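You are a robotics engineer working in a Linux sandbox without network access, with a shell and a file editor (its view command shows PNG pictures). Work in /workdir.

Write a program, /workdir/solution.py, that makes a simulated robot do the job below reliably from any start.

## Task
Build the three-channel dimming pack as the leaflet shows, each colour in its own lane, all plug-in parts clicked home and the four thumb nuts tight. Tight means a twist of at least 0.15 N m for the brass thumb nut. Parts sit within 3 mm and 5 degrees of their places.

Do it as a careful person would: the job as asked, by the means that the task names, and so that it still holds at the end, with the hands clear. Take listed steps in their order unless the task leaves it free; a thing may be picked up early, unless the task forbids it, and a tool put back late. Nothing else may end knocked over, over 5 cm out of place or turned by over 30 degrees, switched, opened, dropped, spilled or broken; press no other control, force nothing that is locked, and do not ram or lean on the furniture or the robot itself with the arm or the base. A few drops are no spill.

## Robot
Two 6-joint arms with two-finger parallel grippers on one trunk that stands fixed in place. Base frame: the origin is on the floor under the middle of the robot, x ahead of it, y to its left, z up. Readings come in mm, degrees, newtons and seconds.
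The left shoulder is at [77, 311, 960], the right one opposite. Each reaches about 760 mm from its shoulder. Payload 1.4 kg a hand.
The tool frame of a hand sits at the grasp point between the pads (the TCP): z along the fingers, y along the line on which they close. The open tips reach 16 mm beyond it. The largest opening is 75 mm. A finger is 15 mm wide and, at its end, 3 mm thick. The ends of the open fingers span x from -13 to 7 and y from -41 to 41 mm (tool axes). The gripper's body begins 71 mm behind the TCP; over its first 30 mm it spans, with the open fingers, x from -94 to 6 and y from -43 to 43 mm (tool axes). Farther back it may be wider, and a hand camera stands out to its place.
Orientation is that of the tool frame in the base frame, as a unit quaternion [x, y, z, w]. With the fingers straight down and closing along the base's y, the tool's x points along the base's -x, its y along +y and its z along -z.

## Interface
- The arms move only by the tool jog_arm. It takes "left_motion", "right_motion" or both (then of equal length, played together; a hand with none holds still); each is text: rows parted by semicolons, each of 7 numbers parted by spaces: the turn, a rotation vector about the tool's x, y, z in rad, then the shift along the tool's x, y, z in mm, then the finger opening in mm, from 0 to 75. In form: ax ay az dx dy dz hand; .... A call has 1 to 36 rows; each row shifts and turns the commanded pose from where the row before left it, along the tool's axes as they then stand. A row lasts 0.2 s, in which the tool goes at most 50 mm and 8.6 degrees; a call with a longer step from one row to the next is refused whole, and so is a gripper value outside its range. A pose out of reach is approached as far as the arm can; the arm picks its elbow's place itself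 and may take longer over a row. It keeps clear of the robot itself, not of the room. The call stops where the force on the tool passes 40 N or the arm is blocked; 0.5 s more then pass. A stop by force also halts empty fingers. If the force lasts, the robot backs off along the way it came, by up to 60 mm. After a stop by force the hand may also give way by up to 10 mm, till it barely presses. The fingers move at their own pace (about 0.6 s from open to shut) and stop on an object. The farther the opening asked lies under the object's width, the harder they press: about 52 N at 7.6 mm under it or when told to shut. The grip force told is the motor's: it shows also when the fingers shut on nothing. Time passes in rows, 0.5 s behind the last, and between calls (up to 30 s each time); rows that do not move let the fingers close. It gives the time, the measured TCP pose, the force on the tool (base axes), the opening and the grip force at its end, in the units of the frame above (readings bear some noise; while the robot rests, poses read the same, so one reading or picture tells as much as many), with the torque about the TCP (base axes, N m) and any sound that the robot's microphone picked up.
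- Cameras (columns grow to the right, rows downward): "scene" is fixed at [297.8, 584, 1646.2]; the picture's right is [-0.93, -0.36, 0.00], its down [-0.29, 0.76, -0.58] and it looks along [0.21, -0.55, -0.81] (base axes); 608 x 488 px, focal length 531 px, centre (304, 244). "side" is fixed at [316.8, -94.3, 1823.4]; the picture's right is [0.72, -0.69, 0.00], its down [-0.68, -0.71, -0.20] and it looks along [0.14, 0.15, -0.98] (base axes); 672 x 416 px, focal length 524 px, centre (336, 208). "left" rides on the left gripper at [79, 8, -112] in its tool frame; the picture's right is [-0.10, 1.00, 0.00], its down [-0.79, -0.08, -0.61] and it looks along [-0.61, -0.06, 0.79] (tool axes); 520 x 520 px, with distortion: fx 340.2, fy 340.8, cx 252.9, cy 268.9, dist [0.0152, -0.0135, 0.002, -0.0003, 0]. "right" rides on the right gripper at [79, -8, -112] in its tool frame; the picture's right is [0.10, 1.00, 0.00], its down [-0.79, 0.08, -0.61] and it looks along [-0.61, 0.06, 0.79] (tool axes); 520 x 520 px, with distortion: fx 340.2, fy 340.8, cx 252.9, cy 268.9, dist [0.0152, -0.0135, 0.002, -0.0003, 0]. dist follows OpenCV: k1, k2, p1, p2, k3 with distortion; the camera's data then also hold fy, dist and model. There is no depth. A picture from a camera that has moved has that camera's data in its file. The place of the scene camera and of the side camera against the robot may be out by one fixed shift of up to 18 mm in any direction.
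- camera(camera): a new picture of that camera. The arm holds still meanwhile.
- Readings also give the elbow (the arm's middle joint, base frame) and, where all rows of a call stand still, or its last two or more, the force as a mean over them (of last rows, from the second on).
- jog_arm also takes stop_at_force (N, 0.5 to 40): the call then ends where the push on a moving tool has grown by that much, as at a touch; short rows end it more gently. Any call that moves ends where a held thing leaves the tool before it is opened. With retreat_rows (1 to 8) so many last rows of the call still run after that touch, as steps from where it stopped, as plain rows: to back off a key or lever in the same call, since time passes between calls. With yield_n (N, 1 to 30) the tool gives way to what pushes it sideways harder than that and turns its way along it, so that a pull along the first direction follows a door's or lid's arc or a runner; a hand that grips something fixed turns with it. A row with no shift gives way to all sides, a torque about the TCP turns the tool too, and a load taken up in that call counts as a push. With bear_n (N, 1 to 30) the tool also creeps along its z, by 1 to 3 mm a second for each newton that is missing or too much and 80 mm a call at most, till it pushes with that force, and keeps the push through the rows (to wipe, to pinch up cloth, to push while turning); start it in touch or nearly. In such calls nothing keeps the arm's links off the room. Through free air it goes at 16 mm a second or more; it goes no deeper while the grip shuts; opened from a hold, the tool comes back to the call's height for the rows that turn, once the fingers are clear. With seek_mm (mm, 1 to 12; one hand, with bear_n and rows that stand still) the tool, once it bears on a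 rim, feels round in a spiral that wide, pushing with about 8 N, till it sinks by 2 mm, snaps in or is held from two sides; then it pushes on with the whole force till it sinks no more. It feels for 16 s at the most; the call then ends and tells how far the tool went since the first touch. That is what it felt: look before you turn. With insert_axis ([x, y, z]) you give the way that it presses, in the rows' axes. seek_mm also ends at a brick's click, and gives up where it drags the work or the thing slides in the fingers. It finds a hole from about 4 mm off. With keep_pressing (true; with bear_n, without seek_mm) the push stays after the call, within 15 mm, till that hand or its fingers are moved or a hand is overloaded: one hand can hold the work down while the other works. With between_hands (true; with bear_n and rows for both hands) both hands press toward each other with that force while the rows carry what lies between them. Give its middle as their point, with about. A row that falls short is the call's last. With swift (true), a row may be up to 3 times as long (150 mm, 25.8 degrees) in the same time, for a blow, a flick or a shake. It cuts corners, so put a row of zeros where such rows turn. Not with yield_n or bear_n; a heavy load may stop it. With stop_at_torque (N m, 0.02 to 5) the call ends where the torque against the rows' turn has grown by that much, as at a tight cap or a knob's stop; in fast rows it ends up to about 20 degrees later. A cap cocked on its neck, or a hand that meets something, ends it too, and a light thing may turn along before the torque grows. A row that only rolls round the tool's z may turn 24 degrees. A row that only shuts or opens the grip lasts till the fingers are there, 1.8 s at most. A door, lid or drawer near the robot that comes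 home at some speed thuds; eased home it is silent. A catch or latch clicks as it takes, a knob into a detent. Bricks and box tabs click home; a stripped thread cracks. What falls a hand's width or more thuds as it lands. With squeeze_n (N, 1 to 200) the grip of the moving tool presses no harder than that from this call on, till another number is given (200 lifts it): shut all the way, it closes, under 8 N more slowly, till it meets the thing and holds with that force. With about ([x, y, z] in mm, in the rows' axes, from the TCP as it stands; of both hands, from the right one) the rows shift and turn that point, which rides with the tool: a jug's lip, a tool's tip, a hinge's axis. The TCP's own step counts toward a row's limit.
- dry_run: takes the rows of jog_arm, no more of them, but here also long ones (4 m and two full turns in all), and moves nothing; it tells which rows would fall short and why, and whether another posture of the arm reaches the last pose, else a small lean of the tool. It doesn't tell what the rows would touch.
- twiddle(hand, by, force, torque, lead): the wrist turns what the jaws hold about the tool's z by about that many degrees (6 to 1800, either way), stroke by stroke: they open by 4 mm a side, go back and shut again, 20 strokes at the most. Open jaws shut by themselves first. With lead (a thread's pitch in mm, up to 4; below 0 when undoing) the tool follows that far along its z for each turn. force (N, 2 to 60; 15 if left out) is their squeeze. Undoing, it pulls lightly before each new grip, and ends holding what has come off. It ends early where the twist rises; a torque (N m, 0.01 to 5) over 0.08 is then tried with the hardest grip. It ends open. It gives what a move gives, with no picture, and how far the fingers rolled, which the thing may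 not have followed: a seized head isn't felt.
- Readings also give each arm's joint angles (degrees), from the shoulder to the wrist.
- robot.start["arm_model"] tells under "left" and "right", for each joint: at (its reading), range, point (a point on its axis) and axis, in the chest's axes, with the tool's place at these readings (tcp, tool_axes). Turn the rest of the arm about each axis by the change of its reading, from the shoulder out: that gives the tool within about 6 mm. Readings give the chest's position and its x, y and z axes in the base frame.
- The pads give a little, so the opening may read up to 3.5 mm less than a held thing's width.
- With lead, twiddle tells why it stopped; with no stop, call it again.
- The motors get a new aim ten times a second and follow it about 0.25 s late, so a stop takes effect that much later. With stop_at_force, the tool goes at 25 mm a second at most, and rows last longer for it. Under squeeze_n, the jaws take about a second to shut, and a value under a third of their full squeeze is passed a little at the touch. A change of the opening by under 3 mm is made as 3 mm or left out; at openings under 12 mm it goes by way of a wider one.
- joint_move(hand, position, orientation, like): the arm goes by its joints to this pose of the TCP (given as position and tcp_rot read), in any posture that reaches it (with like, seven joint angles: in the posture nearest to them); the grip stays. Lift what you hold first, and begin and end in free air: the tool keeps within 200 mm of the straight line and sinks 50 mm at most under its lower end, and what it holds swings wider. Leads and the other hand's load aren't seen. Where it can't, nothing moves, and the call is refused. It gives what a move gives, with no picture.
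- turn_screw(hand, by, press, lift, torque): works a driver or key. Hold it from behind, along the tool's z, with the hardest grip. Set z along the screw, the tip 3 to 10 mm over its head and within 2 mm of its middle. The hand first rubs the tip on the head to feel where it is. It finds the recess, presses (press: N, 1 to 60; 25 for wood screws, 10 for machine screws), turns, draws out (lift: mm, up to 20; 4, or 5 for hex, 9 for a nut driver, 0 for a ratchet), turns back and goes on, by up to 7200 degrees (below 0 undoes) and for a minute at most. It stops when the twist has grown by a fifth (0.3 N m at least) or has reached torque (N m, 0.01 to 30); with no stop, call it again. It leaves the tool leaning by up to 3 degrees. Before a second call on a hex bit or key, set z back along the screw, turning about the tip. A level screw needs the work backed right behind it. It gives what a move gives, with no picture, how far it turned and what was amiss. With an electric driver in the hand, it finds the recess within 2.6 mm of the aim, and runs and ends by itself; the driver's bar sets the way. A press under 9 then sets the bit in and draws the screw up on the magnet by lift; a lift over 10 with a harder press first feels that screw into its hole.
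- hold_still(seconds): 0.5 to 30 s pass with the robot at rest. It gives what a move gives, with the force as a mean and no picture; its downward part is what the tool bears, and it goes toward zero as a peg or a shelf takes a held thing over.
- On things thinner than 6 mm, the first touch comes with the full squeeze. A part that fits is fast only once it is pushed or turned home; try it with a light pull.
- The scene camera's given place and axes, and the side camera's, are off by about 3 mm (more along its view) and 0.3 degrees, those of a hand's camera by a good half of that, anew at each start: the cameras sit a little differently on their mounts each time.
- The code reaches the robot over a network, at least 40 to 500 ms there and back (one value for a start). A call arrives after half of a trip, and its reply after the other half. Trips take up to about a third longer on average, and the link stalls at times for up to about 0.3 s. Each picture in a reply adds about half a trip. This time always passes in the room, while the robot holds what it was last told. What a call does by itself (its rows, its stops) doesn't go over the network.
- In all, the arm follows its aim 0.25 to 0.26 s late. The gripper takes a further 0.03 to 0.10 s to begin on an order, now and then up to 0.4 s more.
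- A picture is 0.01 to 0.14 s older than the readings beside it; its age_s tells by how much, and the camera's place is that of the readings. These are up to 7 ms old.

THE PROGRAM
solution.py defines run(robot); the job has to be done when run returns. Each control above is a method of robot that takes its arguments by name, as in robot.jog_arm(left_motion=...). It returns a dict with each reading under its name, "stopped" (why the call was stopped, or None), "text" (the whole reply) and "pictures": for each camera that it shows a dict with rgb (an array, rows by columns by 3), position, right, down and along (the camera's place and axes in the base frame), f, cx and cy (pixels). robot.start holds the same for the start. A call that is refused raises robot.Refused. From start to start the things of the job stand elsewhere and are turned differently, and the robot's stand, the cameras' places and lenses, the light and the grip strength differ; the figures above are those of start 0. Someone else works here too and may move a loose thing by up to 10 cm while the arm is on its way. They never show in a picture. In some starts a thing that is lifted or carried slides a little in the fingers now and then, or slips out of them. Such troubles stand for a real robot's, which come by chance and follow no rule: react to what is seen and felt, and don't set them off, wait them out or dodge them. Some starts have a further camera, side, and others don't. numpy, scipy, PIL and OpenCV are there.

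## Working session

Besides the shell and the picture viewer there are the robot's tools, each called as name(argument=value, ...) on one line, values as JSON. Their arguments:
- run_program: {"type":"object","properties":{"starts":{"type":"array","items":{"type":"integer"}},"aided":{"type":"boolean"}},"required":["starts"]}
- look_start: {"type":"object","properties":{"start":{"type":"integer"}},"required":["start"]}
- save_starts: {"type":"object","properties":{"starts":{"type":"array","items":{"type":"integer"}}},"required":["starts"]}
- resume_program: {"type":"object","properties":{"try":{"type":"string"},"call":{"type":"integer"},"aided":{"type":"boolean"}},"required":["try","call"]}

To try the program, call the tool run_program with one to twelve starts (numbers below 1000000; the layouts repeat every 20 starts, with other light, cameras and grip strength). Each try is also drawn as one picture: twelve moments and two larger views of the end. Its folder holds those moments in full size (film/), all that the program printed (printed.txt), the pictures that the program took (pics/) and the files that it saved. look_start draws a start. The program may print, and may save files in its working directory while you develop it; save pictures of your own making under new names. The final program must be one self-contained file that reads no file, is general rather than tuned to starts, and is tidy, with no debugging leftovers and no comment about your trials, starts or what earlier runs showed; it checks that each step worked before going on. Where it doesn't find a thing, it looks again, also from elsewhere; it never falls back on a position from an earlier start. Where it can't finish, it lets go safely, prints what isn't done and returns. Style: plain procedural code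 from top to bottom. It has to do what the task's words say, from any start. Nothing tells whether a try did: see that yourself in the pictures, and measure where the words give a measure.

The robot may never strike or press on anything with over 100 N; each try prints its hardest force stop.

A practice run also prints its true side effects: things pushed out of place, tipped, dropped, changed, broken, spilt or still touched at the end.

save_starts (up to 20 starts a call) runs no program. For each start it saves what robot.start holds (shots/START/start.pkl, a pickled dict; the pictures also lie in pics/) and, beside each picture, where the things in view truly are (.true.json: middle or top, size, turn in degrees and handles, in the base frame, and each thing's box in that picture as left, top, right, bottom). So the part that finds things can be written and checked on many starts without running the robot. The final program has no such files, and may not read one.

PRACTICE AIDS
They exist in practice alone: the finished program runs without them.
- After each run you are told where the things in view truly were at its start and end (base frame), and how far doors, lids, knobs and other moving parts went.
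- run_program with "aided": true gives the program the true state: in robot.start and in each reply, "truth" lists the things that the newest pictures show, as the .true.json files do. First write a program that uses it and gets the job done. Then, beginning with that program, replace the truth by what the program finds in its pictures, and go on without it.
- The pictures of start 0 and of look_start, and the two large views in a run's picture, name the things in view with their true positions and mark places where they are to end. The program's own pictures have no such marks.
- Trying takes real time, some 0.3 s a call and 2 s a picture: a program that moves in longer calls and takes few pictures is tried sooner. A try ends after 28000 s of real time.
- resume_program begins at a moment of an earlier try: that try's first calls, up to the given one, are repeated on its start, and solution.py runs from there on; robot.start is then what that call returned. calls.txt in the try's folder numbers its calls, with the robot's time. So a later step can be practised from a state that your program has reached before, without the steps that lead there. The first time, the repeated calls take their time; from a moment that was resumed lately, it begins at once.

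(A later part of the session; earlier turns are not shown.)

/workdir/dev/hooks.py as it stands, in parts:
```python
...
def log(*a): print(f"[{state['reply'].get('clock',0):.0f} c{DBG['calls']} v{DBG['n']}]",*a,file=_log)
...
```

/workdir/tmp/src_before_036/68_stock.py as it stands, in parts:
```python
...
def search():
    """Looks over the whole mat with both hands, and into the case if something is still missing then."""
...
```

run_program(starts=[40,41,45,47,49,52,53,56,57,59])

```text
start 40: the program ran to its end; ended at 2213 s after 1349 calls; force stops 0; side effects: none; picture: runs/036_start40/film.png
truly, at the start (base frame, mm): black face plate middle [626.0, -253.0, 778.0], turned -90.0 degrees; white outlet module middle [659.0, 323.0, 767.0], turned -90.0 degrees; white outlet module middle [659.0, 253.0, 767.0], turned -90.0 degrees; white outlet module middle [659.0, 183.0, 767.0], turned -90.0 degrees; yellow fuse middle [438.0, 337.0, 757.0], turned -103.0 degrees; yellow fuse middle [575.0, 227.0, 757.0], turned -4.0 degrees; yellow fuse middle [558.0, 192.0, 757.0], turned -33.0 degrees; red dimmer module middle [524.0, 253.0, 774.0], turned -90.0 degrees; green dimmer module middle [477.0, 67.0, 766.0], turned -111.0 degrees; blue dimmer module middle [577.0, 336.0, 766.0], turned 30.0 degrees; brass thumb nut middle [465.0, 394.0, 752.0], turned 0.0 degrees; brass thumb nut middle [396.0, 158.0, 757.0], turned 123.0 degrees; brass thumb nut middle [484.0, 193.0, 757.0], turned -63.0 degrees; brass thumb nut middle [382.0, 202.0, 746.0], turned -27.0 degrees; red lamp lens middle [494.0, -311.0, 758.0], turned 68.0 degrees; green lamp lens middle [426.0, -346.0, 758.0], turned -166.0 degrees
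truly, at the end (base frame, mm): black face plate middle [471.0, 7.0, 802.0], turned -85.0 degrees; white outlet module middle [513.0, -53.0, 777.0], turned 95.0 degrees; white outlet module middle [508.0, 9.0, 777.0], turned -85.0 degrees; white outlet module middle [503.0, 71.0, 777.0], turned -85.0 degrees; yellow fuse middle [477.0, -56.0, 771.0], turned -85.0 degrees; yellow fuse middle [472.0, 6.0, 771.0], turned 95.0 degrees; yellow fuse middle [467.0, 68.0, 771.0], turned -85.0 degrees; red dimmer module middle [431.0, 64.0, 783.0], turned -85.0 degrees; green dimmer module middle [436.0, 3.0, 783.0], turned -85.0 degrees; blue dimmer module middle [441.0, -59.0, 783.0], turned 95.0 degrees; brass thumb nut middle [427.0, -101.0, 796.0], turned -136.0 degrees; brass thumb nut middle [533.0, -92.0, 796.0], turned 155.0 degrees; brass thumb nut middle [515.0, 113.0, 796.0], turned -14.0 degrees; brass thumb nut middle [409.0, 104.0, 796.0], turned -93.0 degrees; red lamp lens middle [467.0, 68.0, 797.0], turned -90.0 degrees; green lamp lens middle [472.0, 7.0, 797.0], turned 117.0 degrees
Setback: the case did not follow
Setback: the case did not follow

start 41: the program ran to its end; ended at 2915 s after 1633 calls; force stops 2, the hardest at 40 N; side effects: none; picture: runs/036_start41/film.png
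truly, at the start (base frame, mm): black face plate middle [476.0, -253.0, 778.0], turned -90.0 degrees; white outlet module middle [509.0, 323.0, 767.0], turned -90.0 degrees; white outlet module middle [509.0, 253.0, 767.0], turned -90.0 degrees; white outlet module middle [330.0, 84.0, 767.0], turned 33.0 degrees; yellow fuse middle [317.0, 319.0, 757.0], turned 121.0 degrees; yellow fuse middle [328.0, 38.0, 757.0], turned 0.0 degrees; yellow fuse middle [443.0, 158.0, 757.0], turned -139.0 degrees; red dimmer module middle [510.0, 173.0, 766.0], turned 117.0 degrees; green dimmer module middle [401.0, 197.0, 766.0], turned 107.0 degrees; blue dimmer module middle [219.0, 326.0, 760.0], turned -162.0 degrees; brass thumb nut middle [436.0, 397.0, 752.0], turned -1.0 degrees; brass thumb nut middle [231.0, 173.0, 746.0], turned -158.0 degrees; brass thumb nut middle [214.0, 234.0, 746.0], turned -50.0 degrees; brass thumb nut middle [304.0, 187.0, 757.0], turned 67.0 degrees; red lamp lens middle [359.0, -228.0, 758.0], turned -153.0 degrees; green lamp lens middle [383.0, -364.0, 758.0], turned 31.0 degrees
truly, at the end (base frame, mm): black face plate middle [448.0, 8.0, 802.0], turned -90.0 degrees; white outlet module middle [485.0, -54.0, 777.0], turned -90.0 degrees; white outlet module middle [485.0, 8.0, 777.0], turned -90.0 degrees; white outlet module middle [485.0, 70.0, 777.0], turned -90.0 degrees; yellow fuse middle [449.0, -54.0, 771.0], turned 90.0 degrees; yellow fuse middle [449.0, 8.0, 771.0], turned -91.0 degrees; red dimmer module middle [413.0, 70.0, 783.0], turned 90.0 degrees; green dimmer module middle [413.0, 8.0, 783.0], turned 90.0 degrees; blue dimmer module middle [412.0, -54.0, 783.0], turned -91.0 degrees; brass thumb nut middle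 [395.0, -95.0, 796.0], turned -123.0 degrees; brass thumb nut middle [501.0, -95.0, 796.0], turned -17.0 degrees; brass thumb nut middle [395.0, 111.0, 796.0], turned -27.0 degrees; brass thumb nut middle [501.0, 111.0, 796.0], turned 97.0 degrees; red lamp lens middle [449.0, 70.0, 797.0], turned -15.0 degrees; green lamp lens middle [449.0, 8.0, 797.0], turned 27.0 degrees; blue lamp lens middle [449.0, -54.0, 797.0], turned -23.0 degrees
Setback: the dimmer has slipped
Setback: the left arm was stopped: stopped in row 4 (left hand): the force on the tool passed its limit at 40 N (the readings are from after the stop); the commanded pose is now the measured one
Setback: the nut is no longer there
Setback: the fingers missed the nut
Setback: the fingers missed the nut

start 45: the program ran to its end; ended at 2238 s after 1383 calls; force stops 1, the hardest at 40 N; side effects: none; picture: runs/036_start45/film.png
truly, at the start (base frame, mm): black face plate middle [476.0, -353.0, 778.0], turned -90.0 degrees; white outlet module middle [509.0, 223.0, 767.0], turned -90.0 degrees; white outlet module middle [509.0, 153.0, 767.0], turned -90.0 degrees; white outlet module middle [477.0, 90.0, 767.0], turned -157.0 degrees; yellow fuse middle [249.0, 223.0, 757.0], turned -3.0 degrees; yellow fuse middle [467.0, 190.0, 757.0], turned 100.0 degrees; yellow fuse middle [413.0, 103.0, 757.0], turned -127.0 degrees; red dimmer module middle [310.0, -101.0, 766.0], turned 158.0 degrees; green dimmer module middle [374.0, 83.0, 774.0], turned -90.0 degrees; blue dimmer module middle [418.0, 308.0, 754.0], turned -158.0 degrees; brass thumb nut middle [400.0, 208.0, 757.0], turned 28.0 degrees; brass thumb nut middle [250.0, 120.0, 757.0], turned 148.0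 degrees; brass thumb nut middle [260.0, 36.0, 757.0], turned 72.0 degrees; brass thumb nut middle [307.0, 95.0, 757.0], turned -111.0 degrees; red lamp lens middle [299.0, -349.0, 758.0], turned -90.0 degrees; green lamp lens middle [291.0, -395.0, 758.0], turned -136.0 degrees
truly, at the end (base frame, mm): black face plate middle [448.0, -91.0, 802.0], turned -90.0 degrees; white outlet module middle [485.0, -153.0, 777.0], turned -91.0 degrees; white outlet module middle [485.0, -91.0, 777.0], turned -90.0 degrees; white outlet module middle [485.0, -29.0, 777.0], turned -90.0 degrees; yellow fuse middle [449.0, -153.0, 771.0], turned -91.0 degrees; yellow fuse middle [449.0, -91.0, 771.0], turned -90.0 degrees; yellow fuse middle [449.0, -29.0, 771.0], turned -90.0 degrees; red dimmer module middle [413.0, -29.0, 783.0], turned -90.0 degrees; green dimmer module middle [413.0, -91.0, 783.0], turned -90.0 degrees; blue dimmer module middle [413.0, -153.0, 783.0], turned -90.0 degrees; brass thumb nut middle [395.0, -193.0, 796.0], turned -7.0 degrees; brass thumb nut middle [396.0, 13.0, 796.0], turned 72.0 degrees; brass thumb nut middle [501.0, -194.0, 796.0], turned 68.0 degrees; brass thumb nut middle [502.0, 12.0, 796.0], turned -106.0 degrees; red lamp lens middle [449.0, -29.0, 797.0], turned -48.0 degrees; green lamp lens middle [449.0, -91.0, 797.0], turned 144.0 degrees
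Setback: the right arm fell short of its goal
Setback: the nut could not be set on its stud

start 47: the program ran to its end; ended at 2597 s after 1380 calls; force stops 0; side effects: none; picture: runs/036_start47/film.png
truly, at the start (base frame, mm): black face plate middle [476.0, -303.0, 778.0], turned -90.0 degrees; white outlet module middle [548.0, 100.0, 767.0], turned 170.0 degrees; white outlet module middle [485.0, 130.0, 767.0], turned 27.0 degrees; white outlet module middle [311.0, -17.0, 767.0], turned -63.0 degrees; yellow fuse middle [308.0, 320.0, 757.0], turned -107.0 degrees; yellow fuse middle [408.0, 120.0, 757.0], turned 88.0 degrees; yellow fuse middle [402.0, 184.0, 757.0], turned -60.0 degrees; red dimmer module middle [316.0, 44.0, 766.0], turned 163.0 degrees; green dimmer module middle [374.0, 133.0, 774.0], turned -90.0 degrees; blue dimmer module middle [404.0, 320.0, 766.0], turned 75.0 degrees; brass thumb nut middle [335.0, 262.0, 757.0], turned 86.0 degrees; brass thumb nut middle [233.0, 64.0, 749.0], turned 131.0 degrees; brass thumb nut middle [231.0, 243.0, 746.0], turned -108.0 degrees; brass thumb nut middle [273.0, 135.0, 757.0], turned -1.0 degrees; red lamp lens middle [287.0, -283.0, 758.0], turned -179.0 degrees; green lamp lens middle [299.0, -361.0, 758.0], turned -90.0 degrees
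truly, at the end (base frame, mm): black face plate middle [450.0, -38.0, 802.0], turned -90.0 degrees; white outlet module middle [486.0, -100.0, 777.0], turned 90.0 degrees; white outlet module middle [486.0, 24.0, 777.0], turned 90.0 degrees; white outlet module middle [486.0, -38.0, 777.0], turned -90.0 degrees; yellow fuse middle [450.0, -100.0, 771.0], turned 90.0 degrees; yellow fuse middle [450.0, 24.0, 771.0], turned 90.0 degrees; yellow fuse middle [450.0, -38.0, 771.0], turned 91.0 degrees; red dimmer module middle [414.0, 24.0, 783.0], turned -90.0 degrees; green dimmer module middle [414.0, -38.0, 783.0], turned -90.0 degrees; brass thumb nut middle [396.0, 65.0, 796.0], turned 130.0 degrees; brass thumb nut middle [503.0, -141.0, 796.0], turned -101.0 degrees; brass thumb nut middle [397.0, -141.0, 796.0], turned -118.0 degrees; brass thumb nut middle [502.0, 65.0, 796.0], turned 66.0 degrees; red lamp lens middle [451.0, 24.0, 797.0], turned -51.0 degrees; green lamp lens middle [451.0, -38.0, 797.0], turned 176.0 degrees; blue lamp lens middle [451.0, -100.0, 797.0], turned 116.0 degrees
Setback: the fingers missed the fuse
Setback: the nut is not on its stud

start 49: the program ran to its end; ended at 2373 s after 1647 calls; force stops 3, the hardest at 65 N; side effects: none; picture: runs/036_start49/film.png
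truly, at the start (base frame, mm): black face plate middle [476.0, -353.0, 778.0], turned -90.0 degrees; white outlet module middle [604.0, 226.0, 757.0], turned 1.0 degrees; white outlet module middle [386.0, 64.0, 767.0], turned 49.0 degrees; white outlet module middle [508.0, 57.0, 767.0], turned 174.0 degrees; yellow fuse middle [342.0, 298.0, 746.0], turned 161.0 degrees; yellow fuse middle [519.0, 107.0, 757.0], turned -41.0 degrees; yellow fuse middle [457.0, 95.0, 757.0], turned -52.0 degrees; red dimmer module middle [398.0, 168.0, 766.0], turned -170.0 degrees; green dimmer module middle [286.0, -99.0, 766.0], turned -62.0 degrees; blue dimmer module middle [225.0, 288.0, 756.0], turned 178.0 degrees; brass thumb nut middle [496.0, 293.0, 749.0], turned -108.0 degrees; brass thumb nut middle [235.0, 140.0, 751.0], turned -59.0 degrees; brass thumb nut middle [274.0, 186.0, 757.0], turned 96.0 degrees; brass thumb nut middle [329.0, 100.0, 757.0], turned -164.0 degrees; red lamp lens middle [275.0, -470.0, 758.0], turned 152.0 degrees; green lamp lens middle [314.0, -398.0, 758.0], turned -81.0 degrees
truly, at the end (base frame, mm): black face plate middle [416.0, -91.0, 802.0], turned -91.0 degrees; white outlet module middle [452.0, -153.0, 778.0], turned 89.0 degrees; white outlet module middle [454.0, -29.0, 777.0], turned -91.0 degrees; white outlet module middle [453.0, -91.0, 777.0], turned 89.0 degrees; yellow fuse middle [416.0, -152.0, 771.0], turned -91.0 degrees; yellow fuse middle [417.0, -90.0, 771.0], turned -91.0 degrees; yellow fuse middle [418.0, -28.0, 771.0], turned -91.0 degrees; red dimmer module middle [382.0, -28.0, 783.0], turned -91.0 degrees; green dimmer module middle [381.0, -90.0, 783.0], turned 89.0 degrees; blue dimmer module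 middle [381.0, -152.0, 783.0], turned -92.0 degrees; brass thumb nut middle [496.0, 294.0, 749.0], turned -105.0 degrees; brass thumb nut middle [472.0, -190.0, 799.0], turned 150.0 degrees; brass thumb nut middle [277.0, 186.0, 757.0], turned 96.0 degrees; brass thumb nut middle [471.0, 12.0, 796.0], turned -156.0 degrees; red lamp lens middle [283.0, -470.0, 758.0], turned 152.0 degrees; green lamp lens middle [321.0, -398.0, 758.0], turned -80.0 degrees
Setback: the outlet is no longer there
Setback: the left arm was stopped: stopped in row 6 (left hand): the held thing left the tool; the commanded pose is now the measured one
Setback: the fingers missed the dimmer
Setback: the right arm was stopped: stopped in row 4 (right hand): the held thing left the tool; the commanded pose is now the measured one
Setback: the fingers missed the dimmer
Setback: the left arm fell short of its goal
Setback: the nut is not on its stud
Setback: the nut is not on its stud
Setback: the right arm was stopped: stopped in row 4 (right hand): the force on the tool passed its limit at 56 N (the readings are from after the stop); the commanded pose is now the measured one
Setback: the right arm fell short of its goal
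Setback: the right arm was stopped: stopped in row 4 (right hand): the force on the tool passed its limit at 56 N (the readings are from after the stop); the commanded pose is now the measured one
Setback: the right arm fell short of its goal
Setback: the right arm was stopped: stopped in row 3 (right hand): the force on the tool passed its limit at 65 N (the readings are from after the stop); the commanded pose is now the measured one

start 52: the program ran to its end; ended at 5460 s after 3077 calls; force stops 2, the hardest at 50 N; side effects: none; picture: runs/036_start52/film.png
truly, at the start (base frame, mm): black face plate middle [476.0, -353.0, 778.0], turned -90.0 degrees; white outlet module middle [457.0, 275.0, 767.0], turned 46.0 degrees; white outlet module middle [325.0, -7.0, 767.0], turned -98.0 degrees; white outlet module middle [509.0, 83.0, 767.0], turned -90.0 degrees; yellow fuse middle [348.0, 257.0, 757.0], turned 81.0 degrees; yellow fuse middle [444.0, 153.0, 762.0], turned -90.0 degrees; yellow fuse middle [444.0, 69.0, 757.0], turned -22.0 degrees; red dimmer module middle [364.0, 65.0, 766.0], turned -32.0 degrees; green dimmer module middle [306.0, -233.0, 766.0], turned -72.0 degrees; blue dimmer module middle [305.0, 268.0, 766.0], turned 90.0 degrees; brass thumb nut middle [279.0, -37.0, 757.0], turned -163.0 degrees; brass thumb nut middle [317.0, 57.0, 757.0], turned -48.0 degrees; brass thumb nut middle [255.0, 193.0, 757.0], turned 4.0 degrees; brass thumb nut middle [235.0, 87.0, 751.0], turned -104.0 degrees; red lamp lens middle [326.0, -361.0, 758.0], turned -110.0 degrees; green lamp lens middle [312.0, -310.0, 758.0], turned 61.0 degrees
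truly, at the end (base frame, mm): black face plate middle [415.0, -98.0, 802.0], turned -88.0 degrees; white outlet module middle [454.0, -158.0, 777.0], turned 92.0 degrees; white outlet module middle [449.0, -34.0, 776.0], turned -88.0 degrees; white outlet module middle [452.0, -96.0, 777.0], turned -88.0 degrees; yellow fuse middle [418.0, -159.0, 771.0], turned -87.0 degrees; red dimmer module middle [377.0, -37.0, 783.0], turned -88.0 degrees; green dimmer module middle [380.0, -99.0, 783.0], turned 93.0 degrees; blue dimmer module middle [382.0, -161.0, 783.0], turned 92.0 degrees; brass thumb nut middle [472.0, -198.0, 796.0], turned 161.0 degrees; brass thumb nut middle [463.0, 8.0, 796.0], turned -180.0 degrees; brass thumb nut middle [367.0, -203.0, 796.0], turned 95.0 degrees; brass thumb nut middle [357.0, 3.0, 796.0], turned -113.0 degrees; red lamp lens middle [326.0, -361.0, 758.0], turned -110.0 degrees; green lamp lens middle [312.0, -310.0, 758.0], turned 61.0 degrees; blue lamp lens middle [347.0, -415.0, 758.0], turned 20.0 degrees; red knob middle [356.0, -309.0, 760.0], turned -167.0 degrees
Setback: the outlet is no longer there
Setback: the fuse is no longer there
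Setback: the fuse is no longer there
Setback: the fuse is no longer there
Setback: the dimmer did not go home
Setback: the nut is not on its stud
Setback: the fingers missed the nut
Setback: the nut is not on its stud
Setback: the nut did not get tight
Setback: the nut did not get tight
Setback: the nut did not get tight
Setback: the fingers missed the nut
Setback: the nut did not get tight

start 53: the program ran to its end; ended at 3197 s after 1840 calls; force stops 0; side effects: none; picture: runs/036_start53/film.png
truly, at the start (base frame, mm): black face plate middle [426.0, -403.0, 778.0], turned -90.0 degrees; white outlet module middle [459.0, 173.0, 767.0], turned -90.0 degrees; white outlet module middle [459.0, 103.0, 767.0], turned -90.0 degrees; white outlet module middle [459.0, 33.0, 767.0], turned -90.0 degrees; yellow fuse middle [355.0, 227.0, 757.0], turned 41.0 degrees; yellow fuse middle [383.0, 140.0, 757.0], turned -10.0 degrees; yellow fuse middle [411.0, 55.0, 757.0], turned 158.0 degrees; red dimmer module middle [317.0, 127.0, 766.0], turned -148.0 degrees; green dimmer module middle [245.0, -95.0, 766.0], turned 173.0 degrees; blue dimmer module middle [235.0, 223.0, 766.0], turned 164.0 degrees; brass thumb nut middle [225.0, -147.0, 757.0], turned 123.0 degrees; brass thumb nut middle [277.0, -15.0, 757.0], turned -13.0 degrees; brass thumb nut middle [216.0, 63.0, 757.0], turned 56.0 degrees; brass thumb nut middle [199.0, 114.0, 757.0], turned 140.0 degrees; red lamp lens middle [277.0, -414.0, 758.0], turned 116.0 degrees; green lamp lens middle [315.0, -377.0, 758.0], turned 141.0 degrees
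truly, at the end (base frame, mm): black face plate middle [399.0, -142.0, 802.0], turned -90.0 degrees; white outlet module middle [436.0, -203.0, 777.0], turned -89.0 degrees; white outlet module middle [436.0, -141.0, 776.0], turned -90.0 degrees; white outlet module middle [436.0, -79.0, 777.0], turned -90.0 degrees; yellow fuse middle [400.0, -203.0, 771.0], turned 90.0 degrees; yellow fuse middle [400.0, -79.0, 771.0], turned 90.0 degrees; red dimmer module middle [364.0, -79.0, 783.0], turned 90.0 degrees; green dimmer module middle [364.0, -141.0, 783.0], turned -90.0 degrees; blue dimmer module middle [364.0, -203.0, 784.0], turned -90.0 degrees; brass thumb nut middle [452.0, -244.0, 796.0], turned -140.0 degrees; brass thumb nut middle [451.0, -38.0, 796.0], turned 155.0 degrees; brass thumb nut middle [345.0, -38.0, 796.0], turned -110.0 degrees; brass thumb nut middle [180.0, 116.0, 752.0], turned 90.0 degrees; red lamp lens middle [277.0, -414.0, 758.0], turned 116.0 degrees; green lamp lens middle [315.0, -377.0, 758.0], turned 141.0 degrees; blue lamp lens middle [241.0, -365.0, 758.0], turned 53.0 degrees
Setback: the outlet is no longer there
Setback: the nut is not on its stud
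Setback: the nut is not on its stud
Setback: the nut is not on its stud
Setback: the nut is not on its stud
Setback: the nut is no longer there
Setback: the nut is no longer there
Setback: the nut is no longer there
Setback: the fingers missed the nut
Setback: the nut is no longer there
Setback: the nut is no longer there
Setback: the nut is no longer there

start 56: the program ran to its end; ended at 3207 s after 2030 calls; force stops 0; side effects: none; picture: runs/036_start56/film.png
truly, at the start (base frame, mm): black face plate middle [576.0, -253.0, 778.0], turned -90.0 degrees; white outlet module middle [706.0, 351.0, 754.0], turned 92.0 degrees; white outlet module middle [420.0, 32.0, 767.0], turned -87.0 degrees; white outlet module middle [559.0, 163.0, 767.0], turned 51.0 degrees; yellow fuse middle [329.0, 321.0, 751.0], turned 171.0 degrees; yellow fuse middle [411.0, 95.0, 757.0], turned 4.0 degrees; yellow fuse middle [573.0, 277.0, 757.0], turned 86.0 degrees; red dimmer module middle [474.0, 253.0, 774.0], turned -90.0 degrees; green dimmer module middle [532.0, 275.0, 766.0], turned -83.0 degrees; blue dimmer module middle [457.0, 399.0, 762.0], turned 53.0 degrees; brass thumb nut middle [541.0, 326.0, 757.0], turned -101.0 degrees; brass thumb nut middle [350.0, 244.0, 757.0], turned -167.0 degrees; brass thumb nut middle [416.0, 195.0, 757.0], turned -152.0 degrees; brass thumb nut middle [399.0, 137.0, 757.0], turned -90.0 degrees; red lamp lens middle [388.0, -284.0, 758.0], turned 160.0 degrees; green lamp lens middle [398.0, -324.0, 758.0], turned -123.0 degrees
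truly, at the end (base frame, mm): black face plate middle [422.0, 7.0, 802.0], turned -85.0 degrees; white outlet module middle [463.0, -52.0, 777.0], turned 95.0 degrees; white outlet module middle [453.0, 72.0, 777.0], turned -85.0 degrees; white outlet module middle [458.0, 10.0, 777.0], turned 95.0 degrees; yellow fuse middle [427.0, -54.0, 771.0], turned 95.0 degrees; yellow fuse middle [417.0, 69.0, 771.0], turned 95.0 degrees; yellow fuse middle [422.0, 7.0, 771.0], turned -85.0 degrees; red dimmer module middle [381.0, 66.0, 783.0], turned -86.0 degrees; green dimmer module middle [386.0, 4.0, 783.0], turned -85.0 degrees; blue dimmer module middle [391.0, -57.0, 783.0], turned 95.0 degrees; brass thumb nut middle [360.0, 106.0, 796.0], turned 119.0 degrees; brass thumb nut middle [482.0, -91.0, 796.0], turned -138.0 degrees; brass thumb nut middle [377.0, -100.0, 796.0], turned -86.0 degrees; brass thumb nut middle [466.0, 114.0, 796.0], turned -54.0 degrees; red lamp lens middle [418.0, 69.0, 797.0], turned -35.0 degrees; green lamp lens middle [423.0, 7.0, 797.0], turned -81.0 degrees
Setback: the case did not follow
Setback: the fuse is no longer there
Setback: the case could not be made out
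Setback: no yellow fuse could be taken up
Setback: no yellow fuse could be taken up
Setback: no yellow fuse could be taken up
Setback: no yellow fuse could be taken up
Setback: the fingers missed the dimmer
Setback: the nut is not on its stud
Setback: no yellow nut could be taken up
Setback: the left arm was stopped: stopped in row 4 (left hand): the held thing left the tool; the commanded pose is now the measured one
Setback: the fingers missed the nut
Setback: the nut is not on its stud

start 57: the program ran to its end; ended at 3805 s after 2594 calls; force stops 0; side effects: none; picture: runs/036_start57/film.png
truly, at the start (base frame, mm): black face plate middle [476.0, -203.0, 778.0], turned -90.0 degrees; white outlet module middle [509.0, 373.0, 767.0], turned -90.0 degrees; white outlet module middle [509.0, 303.0, 767.0], turned -90.0 degrees; white outlet module middle [509.0, 233.0, 767.0], turned -90.0 degrees; yellow fuse middle [347.0, 370.0, 757.0], turned 124.0 degrees; yellow fuse middle [474.0, 237.0, 757.0], turned 79.0 degrees; yellow fuse middle [423.0, 228.0, 757.0], turned 41.0 degrees; red dimmer module middle [394.0, 303.0, 766.0], turned 153.0 degrees; green dimmer module middle [374.0, 233.0, 774.0], turned -90.0 degrees; blue dimmer module middle [247.0, 148.0, 766.0], turned -111.0 degrees; brass thumb nut middle [454.0, 393.0, 757.0], turned -68.0 degrees; brass thumb nut middle [261.0, 308.0, 757.0], turned 163.0 degrees; brass thumb nut middle [331.0, 251.0, 757.0], turned 93.0 degrees; brass thumb nut middle [277.0, 228.0, 757.0], turned -64.0 degrees; red lamp lens middle [334.0, -187.0, 758.0], turned -90.0 degrees; green lamp lens middle [318.0, -320.0, 758.0], turned -144.0 degrees
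truly, at the end (base frame, mm): black face plate middle [404.0, 53.0, 802.0], turned -92.0 degrees; white outlet module middle [438.0, -10.0, 776.0], turned -92.0 degrees; white outlet module middle [441.0, 52.0, 777.0], turned -92.0 degrees; white outlet module middle [443.0, 114.0, 776.0], turned -92.0 degrees; yellow fuse middle [402.0, -9.0, 771.0], turned 88.0 degrees; yellow fuse middle [405.0, 53.0, 771.0], turned 87.0 degrees; yellow fuse middle [407.0, 115.0, 771.0], turned -92.0 degrees; red dimmer module middle [371.0, 117.0, 783.0], turned 88.0 degrees; green dimmer module middle [369.0, 55.0, 783.0], turned -92.0 degrees; blue dimmer module middle [366.0, -7.0, 783.0], turned -92.0 degrees; brass thumb nut middle [454.0, 393.0, 757.0], turned -68.0 degrees; brass thumb nut middle [261.0, 308.0, 757.0], turned 163.0 degrees; brass thumb nut middle [461.0, 155.0, 796.0], turned -179.0 degrees; brass thumb nut middle [277.0, 228.0, 757.0], turned -64.0 degrees; red lamp lens middle [334.0, -187.0, 758.0], turned -90.0 degrees; green lamp lens middle [318.0, -320.0, 758.0], turned -144.0 degrees
Setback: the nut is not on its stud
Setback: the nut did not get tight
Setback: the nut did not get tight
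Setback: the nut did not get tight
Setback: the nut did not get tight
Setback: the nut did not get tight
Setback: the nut did not get tight

start 59: the program ran to its end; ended at 2337 s after 1444 calls; force stops 2, the hardest at 46 N; side effects: none; picture: runs/036_start59/film.png
truly, at the start (base frame, mm): black face plate middle [426.0, -253.0, 778.0], turned -90.0 degrees; white outlet module middle [459.0, 323.0, 767.0], turned -90.0 degrees; white outlet module middle [459.0, 253.0, 767.0], turned -90.0 degrees; white outlet module middle [425.0, 181.0, 767.0], turned -23.0 degrees; yellow fuse middle [227.0, 399.0, 751.0], turned 36.0 degrees; yellow fuse middle [241.0, 18.0, 757.0], turned -76.0 degrees; yellow fuse middle [254.0, 82.0, 757.0], turned 118.0 degrees; red dimmer module middle [363.0, 159.0, 766.0], turned -95.0 degrees; green dimmer module middle [392.0, 250.0, 766.0], turned -180.0 degrees; blue dimmer module middle [355.0, 347.0, 766.0], turned 116.0 degrees; brass thumb nut middle [222.0, 130.0, 757.0], turned -124.0 degrees; brass thumb nut middle [292.0, 232.0, 757.0], turned -161.0 degrees; brass thumb nut middle [204.0, 204.0, 757.0], turned -115.0 degrees; red lamp lens middle [247.0, -218.0, 758.0], turned -28.0 degrees; green lamp lens middle [316.0, -356.0, 758.0], turned 50.0 degrees; blue lamp lens middle [278.0, -355.0, 758.0], turned -32.0 degrees
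truly, at the end (base frame, mm): black face plate middle [397.0, 11.0, 802.0], turned -91.0 degrees; white outlet module middle [432.0, -52.0, 777.0], turned -91.0 degrees; white outlet module middle [433.0, 10.0, 776.0], turned -91.0 degrees; white outlet module middle [434.0, 72.0, 776.0], turned 89.0 degrees; yellow fuse middle [396.0, -52.0, 772.0], turned 89.0 degrees; yellow fuse middle [398.0, 72.0, 771.0], turned -91.0 degrees; red dimmer module middle [362.0, 73.0, 783.0], turned 89.0 degrees; green dimmer module middle [361.0, 11.0, 783.0], turned -91.0 degrees; blue dimmer module middle [360.0, -51.0, 783.0], turned -91.0 degrees; brass thumb nut middle [342.0, -92.0, 796.0], turned 50.0 degrees; brass thumb nut middle [448.0, -93.0, 796.0], turned -73.0 degrees; brass thumb nut middle [451.0, 113.0, 796.0], turned -53.0 degrees; brass thumb nut middle [345.0, 114.0, 796.0], turned 16.0 degrees; red lamp lens middle [399.0, 73.0, 797.0], turned -86.0 degrees; green lamp lens middle [398.0, 11.0, 797.0], turned 98.0 degrees; blue lamp lens middle [397.0, -51.0, 797.0], turned -72.0 degrees
Setback: the outlet is no longer there
Setback: the dimmer did not go home
Setback: the nut is no longer there
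Setback: no yellow nut could be taken up
Setback: no yellow nut could be taken up
```

```bash
cd /workdir; for s in 40 41 45 47 49 52 53 56 57 59; do echo "== $s"; grep "ALL DONE\|NOT DONE\|CRASH\|FAILED\|BACK\|DRAWN\|\] case" runs/036_start$s/log.txt | cut -c1-170; tail -1 runs/036_start$s/log.txt | cut -c1-100; done
```

```text
== 40
[27 c27 v12] case [599.05   5.79  -0.01] tips 11 [ 3.94  1.51 -1.34] sightings 11
[54 c50 v23] case [597.52   3.43  -0.01] tips 11 [0.51 0.01 0.75] sightings 11
[183 c131 v52] DRAWN [109.37  -1.32   0.     0.     0.     1.94]
[216 c159 v55] DRAWN [73.71  1.27  0.    0.    0.    1.99]
[252 c186 v58] DRAWN [13.17 -0.36  0.    0.    0.    1.34]
[2206 c1344 v349] ALL DONE
[2213 c1349 v349] CK 1349 DONE withdraw  rss 273 cpu 90
== 41
[45 c27 v12] case [464.18   6.91  -0.01] tips 11 [ 1.34 -0.25 -0.64] sightings 11
[87 c50 v23] case [463.23   2.84  -0.01] tips 11 [ 2.88  0.36 -2.19] sightings 11
[280 c160 v58] DRAWN [ 0.47 -0.65  0.    0.    0.   -0.19]
[2907 c1628 v481] BACK [-0.49 -1.09  0.    0.    0.    0.  ]
[2907 c1628 v481] ALL DONE
[2915 c1633 v481] CK 1633 DONE withdraw  rss 261 cpu 114
== 45
[34 c27 v12] case [453.97 -90.81  -0.01] tips 11 [ 2.28 -0.83  0.7 ] sightings 11
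[64 c50 v23] case [451.75 -90.01  -0.  ] tips 11 [-0.85 -0.48 -2.71] sightings 11
[204 c139 v52] DRAWN [ 0.01  0.11  0.    0.    0.   -0.79]
[2231 c1378 v364] BACK [-0.33 -0.26  0.    0.    0.    0.06]
[2231 c1378 v364] ALL DONE
[2238 c1383 v364] CK 1383 DONE withdraw  rss 262 cpu 94
== 47
[47 c27 v12] case [443.74 -35.7    0.01] tips 11 [ 1.14 -0.25 -0.62] sightings 11
[84 c50 v23] case [446.56 -37.89   0.01] tips 11 [-0.35  0.7   1.75] sightings 11
[249 c135 v52] DRAWN [1.33 1.23 0.   0.   0.   1.32]
[2589 c1375 v387] BACK [0.68 3.11 0.   0.   0.   0.2 ]
[2589 c1375 v387] ALL DONE
[2597 c1380 v387] CK 1380 DONE withdraw  rss 274 cpu 96
== 49
[34 c27 v12] case [453.02 -89.47  -0.01] tips 10 [ 1.4   0.96 -0.22] sightings 11
[64 c50 v23] case [447.63 -90.39  -0.  ] tips 11 [-0.32  0.09  1.08] sightings 11
[198 c139 v52] DRAWN [-2.49  0.34  0.    0.    0.   -1.  ]
[2364 c1641 v533] CK 1641 FAILED fit_part nut yellow rss 291 cpu 121
[2364 c1641 v533] NOT DONE 9
[2373 c1647 v533] CK 1647 DONE withdraw  rss 291 cpu 121
== 52
[42 c27 v12] case [441.11 -88.89  -0.  ] tips 11 [-2.7  -0.41  2.02] sightings 11
[78 c50 v23] case [444.73 -89.61   0.  ] tips 10 [-0.19  0.12  0.31] sightings 11
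[237 c139 v52] DRAWN [-1.58 -1.06  0.    0.    0.   -0.57]
[5452 c3072 v608] CK 3072 FAILED fit_part nut yellow rss 277 cpu 125
[5452 c3072 v608] NOT DONE 7
[5460 c3077 v608] CK 3077 DONE withdraw  rss 277 cpu 125
== 53
[39 c27 v12] case [ 396.22 -139.75   -0.  ] tips 11 [-0.63  0.52 -0.32] sightings 11
[74 c50 v23] case [ 399.47 -141.42   -0.  ] tips 11 [-2.24  1.64 -0.65] sightings 11
[3188 c1835 v598] CK 1835 FAILED fit_part nut yellow rss 272 cpu 123
[3188 c1835 v598] NOT DONE 7
[3196 c1840 v598] CK 1840 DONE withdraw  rss 272 cpu 123
== 56
[35 c27 v12] case [533.71  10.03  -0.  ] tips 11 [ 2.19  0.67 -0.  ] sightings 11
[62 c50 v23] case [546.36  11.13   0.  ] tips 11 [-0.65  0.41  1.24] sightings 11
[240 c172 v64] DRAWN [103.67   1.04   0.     0.     0.     1.69]
[278 c204 v67] DRAWN [7.23 1.29 0.   0.   0.   2.65]
[3200 c2025 v609] ALL DONE
[3207 c2030 v609] CK 2030 DONE withdraw  rss 271 cpu 153
== 57
[32 c27 v12] case [464.45  65.9    0.01] tips 11 [ 0.15 -0.86 -1.1 ] sightings 11
[71 c50 v23] case [458.72  60.62   0.  ] tips 11 [ 1.38 -0.19  0.05] sightings 11
[166 c113 v46] DRAWN [-0.88 -0.28  0.    0.    0.    0.9 ]
[3799 c2589 v389] CK 2589 FAILED fit_part nut yellow rss 271 cpu 79
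[3799 c2589 v389] NOT DONE 10
[3805 c2594 v389] CK 2594 DONE withdraw  rss 271 cpu 79
== 59
[32 c27 v12] case [394.99   8.83  -0.  ] tips 11 [-4.08 -1.3   3.28] sightings 11
[62 c50 v23] case [401.44   5.51  -0.  ] tips 11 [ 3.43 -0.44  0.06] sightings 11
[2329 c1439 v417] ALL DONE
[2337 c1444 v417] CK 1444 DONE withdraw  rss 269 cpu 109
```

```bash
cd /workdir; for s in 40 41 45 47 49 52 53 56 57 59; do echo "== $s"; python3 - <<EOF
import re
L=open('runs/036_start$s/log.txt').read().split('\n'); out=''; 
for l in L:
    m=re.search(r'TOUCH (\w+).*excess (\S+)',l)
    if m: out+=f'\n {m[1]:7s} ex {m[2]:>5s}'
    m=re.search(r'  LANDED \w+ \[\s*(\S+)\s+(\S+)\s+(\S+).*tips (\S+)',l)
    if m: out+=f' L({float(m[1]):.1f},{float(m[2]):.1f},{float(m[3]):.1f}|{m[4]})'
    m=re.search(r'press (\d+) J2 \S+ snap',l)
    if m and int(m[1])>8: out+=f' F{m[1]}'
    m=re.search(r'HOME \w+ \[\s*(\S+)\s+(\S+)\s+(\S+)',l)
    if m: out+=f' H{float(m[3]):.1f}'
print(re.sub(r'\n (\w+) +ex',lambda m:' | '+m[1][:3],out))
EOF
done
```

```text
== 40
 | out   0.3 L(0.6,0.1,4.4|12.0) F24 H-0.0 | out   0.6 L(-0.3,0.1,4.6|15.2) F20 H0.9 | out  -0.3 L(-0.3,-0.0,4.7|14.9) F24 H0.5 | fus   0.6 L(0.1,-0.1,3.5|13.2) F16 H-0.1 | fus  -1.4 L(0.3,0.2,3.7|10.5) F20 H-0.7 | fus  -0.7 L(0.6,0.1,2.8|10.6) F12 H-0.5 | dim  -1.4 L(-0.2,0.1,4.1|9.1) F20 H-0.0 | dim  -1.5 L(0.2,0.0,3.7|11.3) F20 H-0.4 | dim  -1.4 L(-3.2,-1.9,6.2|11.2) L(-0.1,-0.1,4.7|11.2) F20 H-0.3 | len  -0.1 L(-0.4,0.1,0.8|2.2) F24 H-0.5 | len   1.7 L(1.7,-3.6,6.7|3.8) H0.4 | len   1.8 H0.3 | kno   1.2 L(-0.2,-1.1,7.5|6.3) F28 H0.6 | kno   1.3 L(0.1,-0.9,3.0|4.2) F20 H1.1 | kno  -6.5 L(-0.5,-1.6,3.7|-0.4) F20 H1.2
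== 41
 | out  -0.9 L(0.2,0.1,4.3|12.2) F20 H0.6 | out  -1.2 L(0.0,-0.1,4.6|14.8) F20 H0.7 | out   0.2 L(1.0,0.1,4.0|14.5) F20 H0.1 | fus  -0.6 L(0.1,0.1,4.2|13.3) F20 H-0.2 | fus   0.5 L(0.1,-0.1,4.7|12.7) F20 H-0.2 | fus  -1.5 L(0.1,-1.6,3.5|10.9) F16 H0.2 | dim  -1.5 L(0.1,-0.1,4.0|12.4) F20 H-0.1 | dim  -0.3 L(-0.0,-0.0,3.8|10.3) F16 H-0.1 | dim  -1.7 L(0.3,1.1,3.4|11.8) F24 H-0.7 | len  -0.0 H0.3 | len   0.5 L(0.4,0.1,0.9|3.5) F12 H0.2 | len  -0.8 L(0.2,-0.2,1.3|1.5) F12 H0.5 | kno   1.0 L(-0.1,-0.3,2.8|4.7) F12 H1.2 | kno  -2.6 L(-0.4,-0.5,2.7|2.6) F16 H0.9 | kno  -0.0 L(-0.5,-0.1,2.9|4.2) F16 H1.1
== 45
 | out  -1.1 L(0.0,0.0,4.4|15.5) F20 H0.4 | out   0.1 L(0.1,0.1,3.7|10.0) F20 H-0.2 | out  -1.8 L(1.1,-0.0,3.6|13.8) F16 H-0.4 | fus  -1.1 L(0.1,0.0,4.8|12.3) F20 H-0.1 | fus   0.1 L(0.1,-0.2,3.0|11.5) F16 H-0.2 | fus   0.4 L(0.1,0.1,4.6|10.9) F24 H-0.2 | dim  -1.8 L(0.5,-0.2,3.1|11.3) F20 H-0.7 | dim  -0.9 L(-1.3,2.3,6.6|11.5) L(-0.1,-0.3,3.5|11.5) F16 H-0.1 | dim  -2.3 L(0.6,-0.1,3.1|11.3) F24 H-1.0 | len   0.9 L(3.3,-3.3,6.8|3.3) L(-0.4,-0.2,0.9|3.3) F12 H-0.2 | len   0.3 L(2.5,-3.2,6.7|2.6) L(-0.6,-0.1,0.9|2.6) F12 H-0.2 | len  -5.4 L(-0.5,-0.4,1.5|2.7) F12 H0.4 | kno  -1.6 L(0.5,0.4,2.6|3.3) F16 H0.8 | kno   0.9 L(0.2,0.6,2.7|4.5) F16 H1.0 | kno  -1.8 L(-0.3,0.6,3.4|1.6) F20 H1.7
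== 47
 | out  -1.1 L(-0.0,0.0,5.1|11.9) F24 H0.9 | out   0.8 L(0.1,0.8,4.1|13.6) F20 H-0.0 | out  -0.2 L(0.1,-0.1,4.7|10.9) F24 H0.4 | fus   0.6 L(0.1,0.2,4.3|13.3) F24 H-0.4 | fus  -0.4 L(0.1,-0.2,4.3|12.8) F20 H-0.2 | fus  -0.8 L(0.2,-0.1,3.8|12.7) F20 H-0.2 | dim  -2.0 L(0.4,0.0,3.7|11.2) F24 H-0.8 | dim   1.7 L(0.2,-0.0,3.2|20.2) F20 H-0.1 | dim  -0.8 L(0.1,-0.4,3.5|12.1) F16 H0.2 | len  -1.8 H0.1 | len  -5.9 L(-0.5,-0.3,0.8|2.1) F12 H0.3 | len  -4.6 L(-0.3,-0.3,1.4|2.1) F16 H0.8 | kno   0.9 L(-0.4,-0.1,2.6|5.0) F20 H1.1 | kno  -6.6 L(-1.5,-0.1,6.9|3.7) F38 H0.6 | kno  -1.0 L(-1.0,-0.1,4.0|3.8) F20 H2.1
== 49
 | out  -0.5 L(0.3,0.0,4.7|8.8) F24 H0.3 | out   0.9 L(0.7,0.1,4.0|15.8) F24 H0.1 | out  -0.8 L(-0.1,-0.1,4.4|12.9) F24 H1.5 | fus  -1.5 L(0.1,0.2,2.7|14.5) F12 H-0.7 | fus  -1.4 L(0.2,-0.2,3.5|11.0) F16 H-0.1 | fus  -1.0 L(0.1,-0.2,4.2|9.0) F24 H-0.1 | dim  -0.5 L(0.1,0.1,4.0|12.8) F20 H0.1 | dim  -0.8 L(0.3,-0.2,3.7|13.3) F20 H0.0 | dim  -0.8 L(-0.3,-0.6,3.7|9.2) F28 H-0.1
== 52
 | out   0.6 L(0.1,0.7,4.2|12.4) F20 H0.1 | out   1.4 L(0.0,1.4,3.7|7.7) F16 H1.1 | out  -0.2 L(0.5,-2.8,6.4|10.1) L(0.6,0.0,4.4|10.1) F20 H0.8 | fus   0.3 L(0.1,0.1,4.5|12.0) F24 H-0.5 | fus  -0.7 L(0.1,-0.2,3.0|13.0) F12 H0.3 | fus   0.4 L(0.1,-0.2,3.7|11.8) F20 H-0.3 | dim  -0.4 L(0.1,-0.0,4.0|9.8) F24 H-0.5 | dim  -1.5 L(0.4,-0.1,3.6|11.3) F24 H-0.7 | dim  -1.1 L(0.2,-0.8,4.2|6.9) L(0.3,-1.9,1.0|7.3) | dim  -1.2 L(0.2,-0.3,4.0|14.3) F24 H-0.3
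== 53
 | out   1.6 L(-0.0,0.7,4.0|13.1) F24 H0.1 | out   1.4 L(-0.2,1.2,4.0|21.8) F24 H-0.1 | out   1.4 L(-0.0,1.3,4.3|14.9) F24 H0.2 | fus   0.7 L(0.1,-0.2,4.0|12.3) F24 H-0.4 | fus   0.0 L(0.0,-0.3,4.6|9.0) F20 H-0.2 | fus  -0.7 L(0.1,-0.4,3.7|9.0) F16 H-0.2 | dim  -0.9 L(0.1,-0.3,4.1|10.7) F20 H0.3 | dim  -2.6 L(0.9,-0.2,2.6|12.2) F20 H-1.6 | dim  -1.0 L(0.0,-0.2,3.9|7.5) F20 H0.6
== 56
 | out  -0.4 L(0.3,0.2,5.3|12.9) F24 H0.5 | out   0.1 L(0.0,-0.5,4.5|13.8) F20 H0.8 | out  -1.2 L(0.4,-0.0,4.7|12.2) F20 H0.2 | fus  -1.0 L(0.0,0.2,4.7|12.6) F24 H0.1 | fus   0.5 L(0.0,0.0,4.7|12.1) F20 H-0.2 | fus  -1.5 L(-0.1,-0.2,3.4|11.5) F20 H-0.9 | dim  -1.8 L(0.1,0.1,3.8|10.0) F20 H-0.3 | dim  -0.1 L(-0.0,0.3,3.8|11.2) F20 H-0.1 | dim  -0.1 L(0.1,0.5,4.2|13.7) F16 H0.3 | len   1.8 L(-0.0,-0.1,0.8|4.1) F12 H-0.5 | len  -2.9 L(-0.5,-0.7,1.9|2.7) F12 H0.9 | len   1.0 L(2.1,-1.0,6.7|2.7) H-0.2 | kno   2.0 L(-0.4,0.1,2.4|5.7) F20 H0.6 | kno   1.4 L(-0.2,-0.2,2.6|5.5) F24 H1.2 | kno   1.4 L(-0.9,0.2,2.2|5.2) F20 H0.5
== 57
 | out   0.8 L(-0.0,-0.7,4.0|13.0) F20 H-0.2 | out   0.7 L(-0.0,-0.5,4.0|13.7) F16 H1.0 | out  -0.9 L(-0.0,0.1,5.3|11.6) F24 H0.7 | fus   0.7 L(-0.0,-0.1,3.0|12.7) F16 H-0.3 | fus   0.9 L(0.0,0.0,4.0|12.7) F20 H-0.3 | fus  -0.1 L(0.1,0.3,4.2|12.4) F24 H-0.3 | dim  -0.2 L(0.1,0.0,3.5|11.4) F20 H-0.3 | dim  -2.0 L(0.1,0.1,3.8|10.8) F20 H-0.5 | dim  -0.6 L(-0.1,-0.1,3.7|10.7) F20 H-0.1
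== 59
 | out   0.5 L(0.4,0.0,4.2|13.4) F20 H0.2 | out  -0.6 L(-0.0,-0.1,4.6|16.1) F20 H0.6 | out   1.0 L(-0.1,-0.6,4.0|16.0) F20 H0.2 | fus   0.3 L(0.1,0.2,3.6|12.8) F20 H-0.4 | fus  -0.4 L(0.2,-0.6,3.6|12.1) F12 H0.2 | fus  -1.5 L(0.2,-1.4,3.3|9.2) F16 H0.4 | dim  -1.9 L(0.1,0.1,3.7|11.0) F20 H-0.3 | dim  -2.3 L(0.6,0.1,3.4|11.0) F20 H-0.8 | dim   1.9 L(0.1,-3.0,1.6|10.8) L(0.3,-2.8,0.3|10.8) | dim  -0.6 L(0.1,-0.1,4.1|13.1) F20 H0.0 | len  -1.9 L(0.3,-0.1,1.6|0.7) F32 H0.3 | len  -1.0 L(1.4,-1.7,6.8|1.9) H-0.3 | len   0.4 L(1.9,-2.9,6.7|2.6) L(2.0,-1.4,6.7|2.5) L(0.2,0.4,1.1|2.3) F12 H0.4 | kno   1.0 L(-0.7,-0.5,2.8|6.0) F24 H0.9 | kno   0.3 L(-0.6,-0.9,3.0|4.8) F24 H1.0 | kno   0.8 L(-0.2,-1.0,3.0|5.6) F24 H1.0
```

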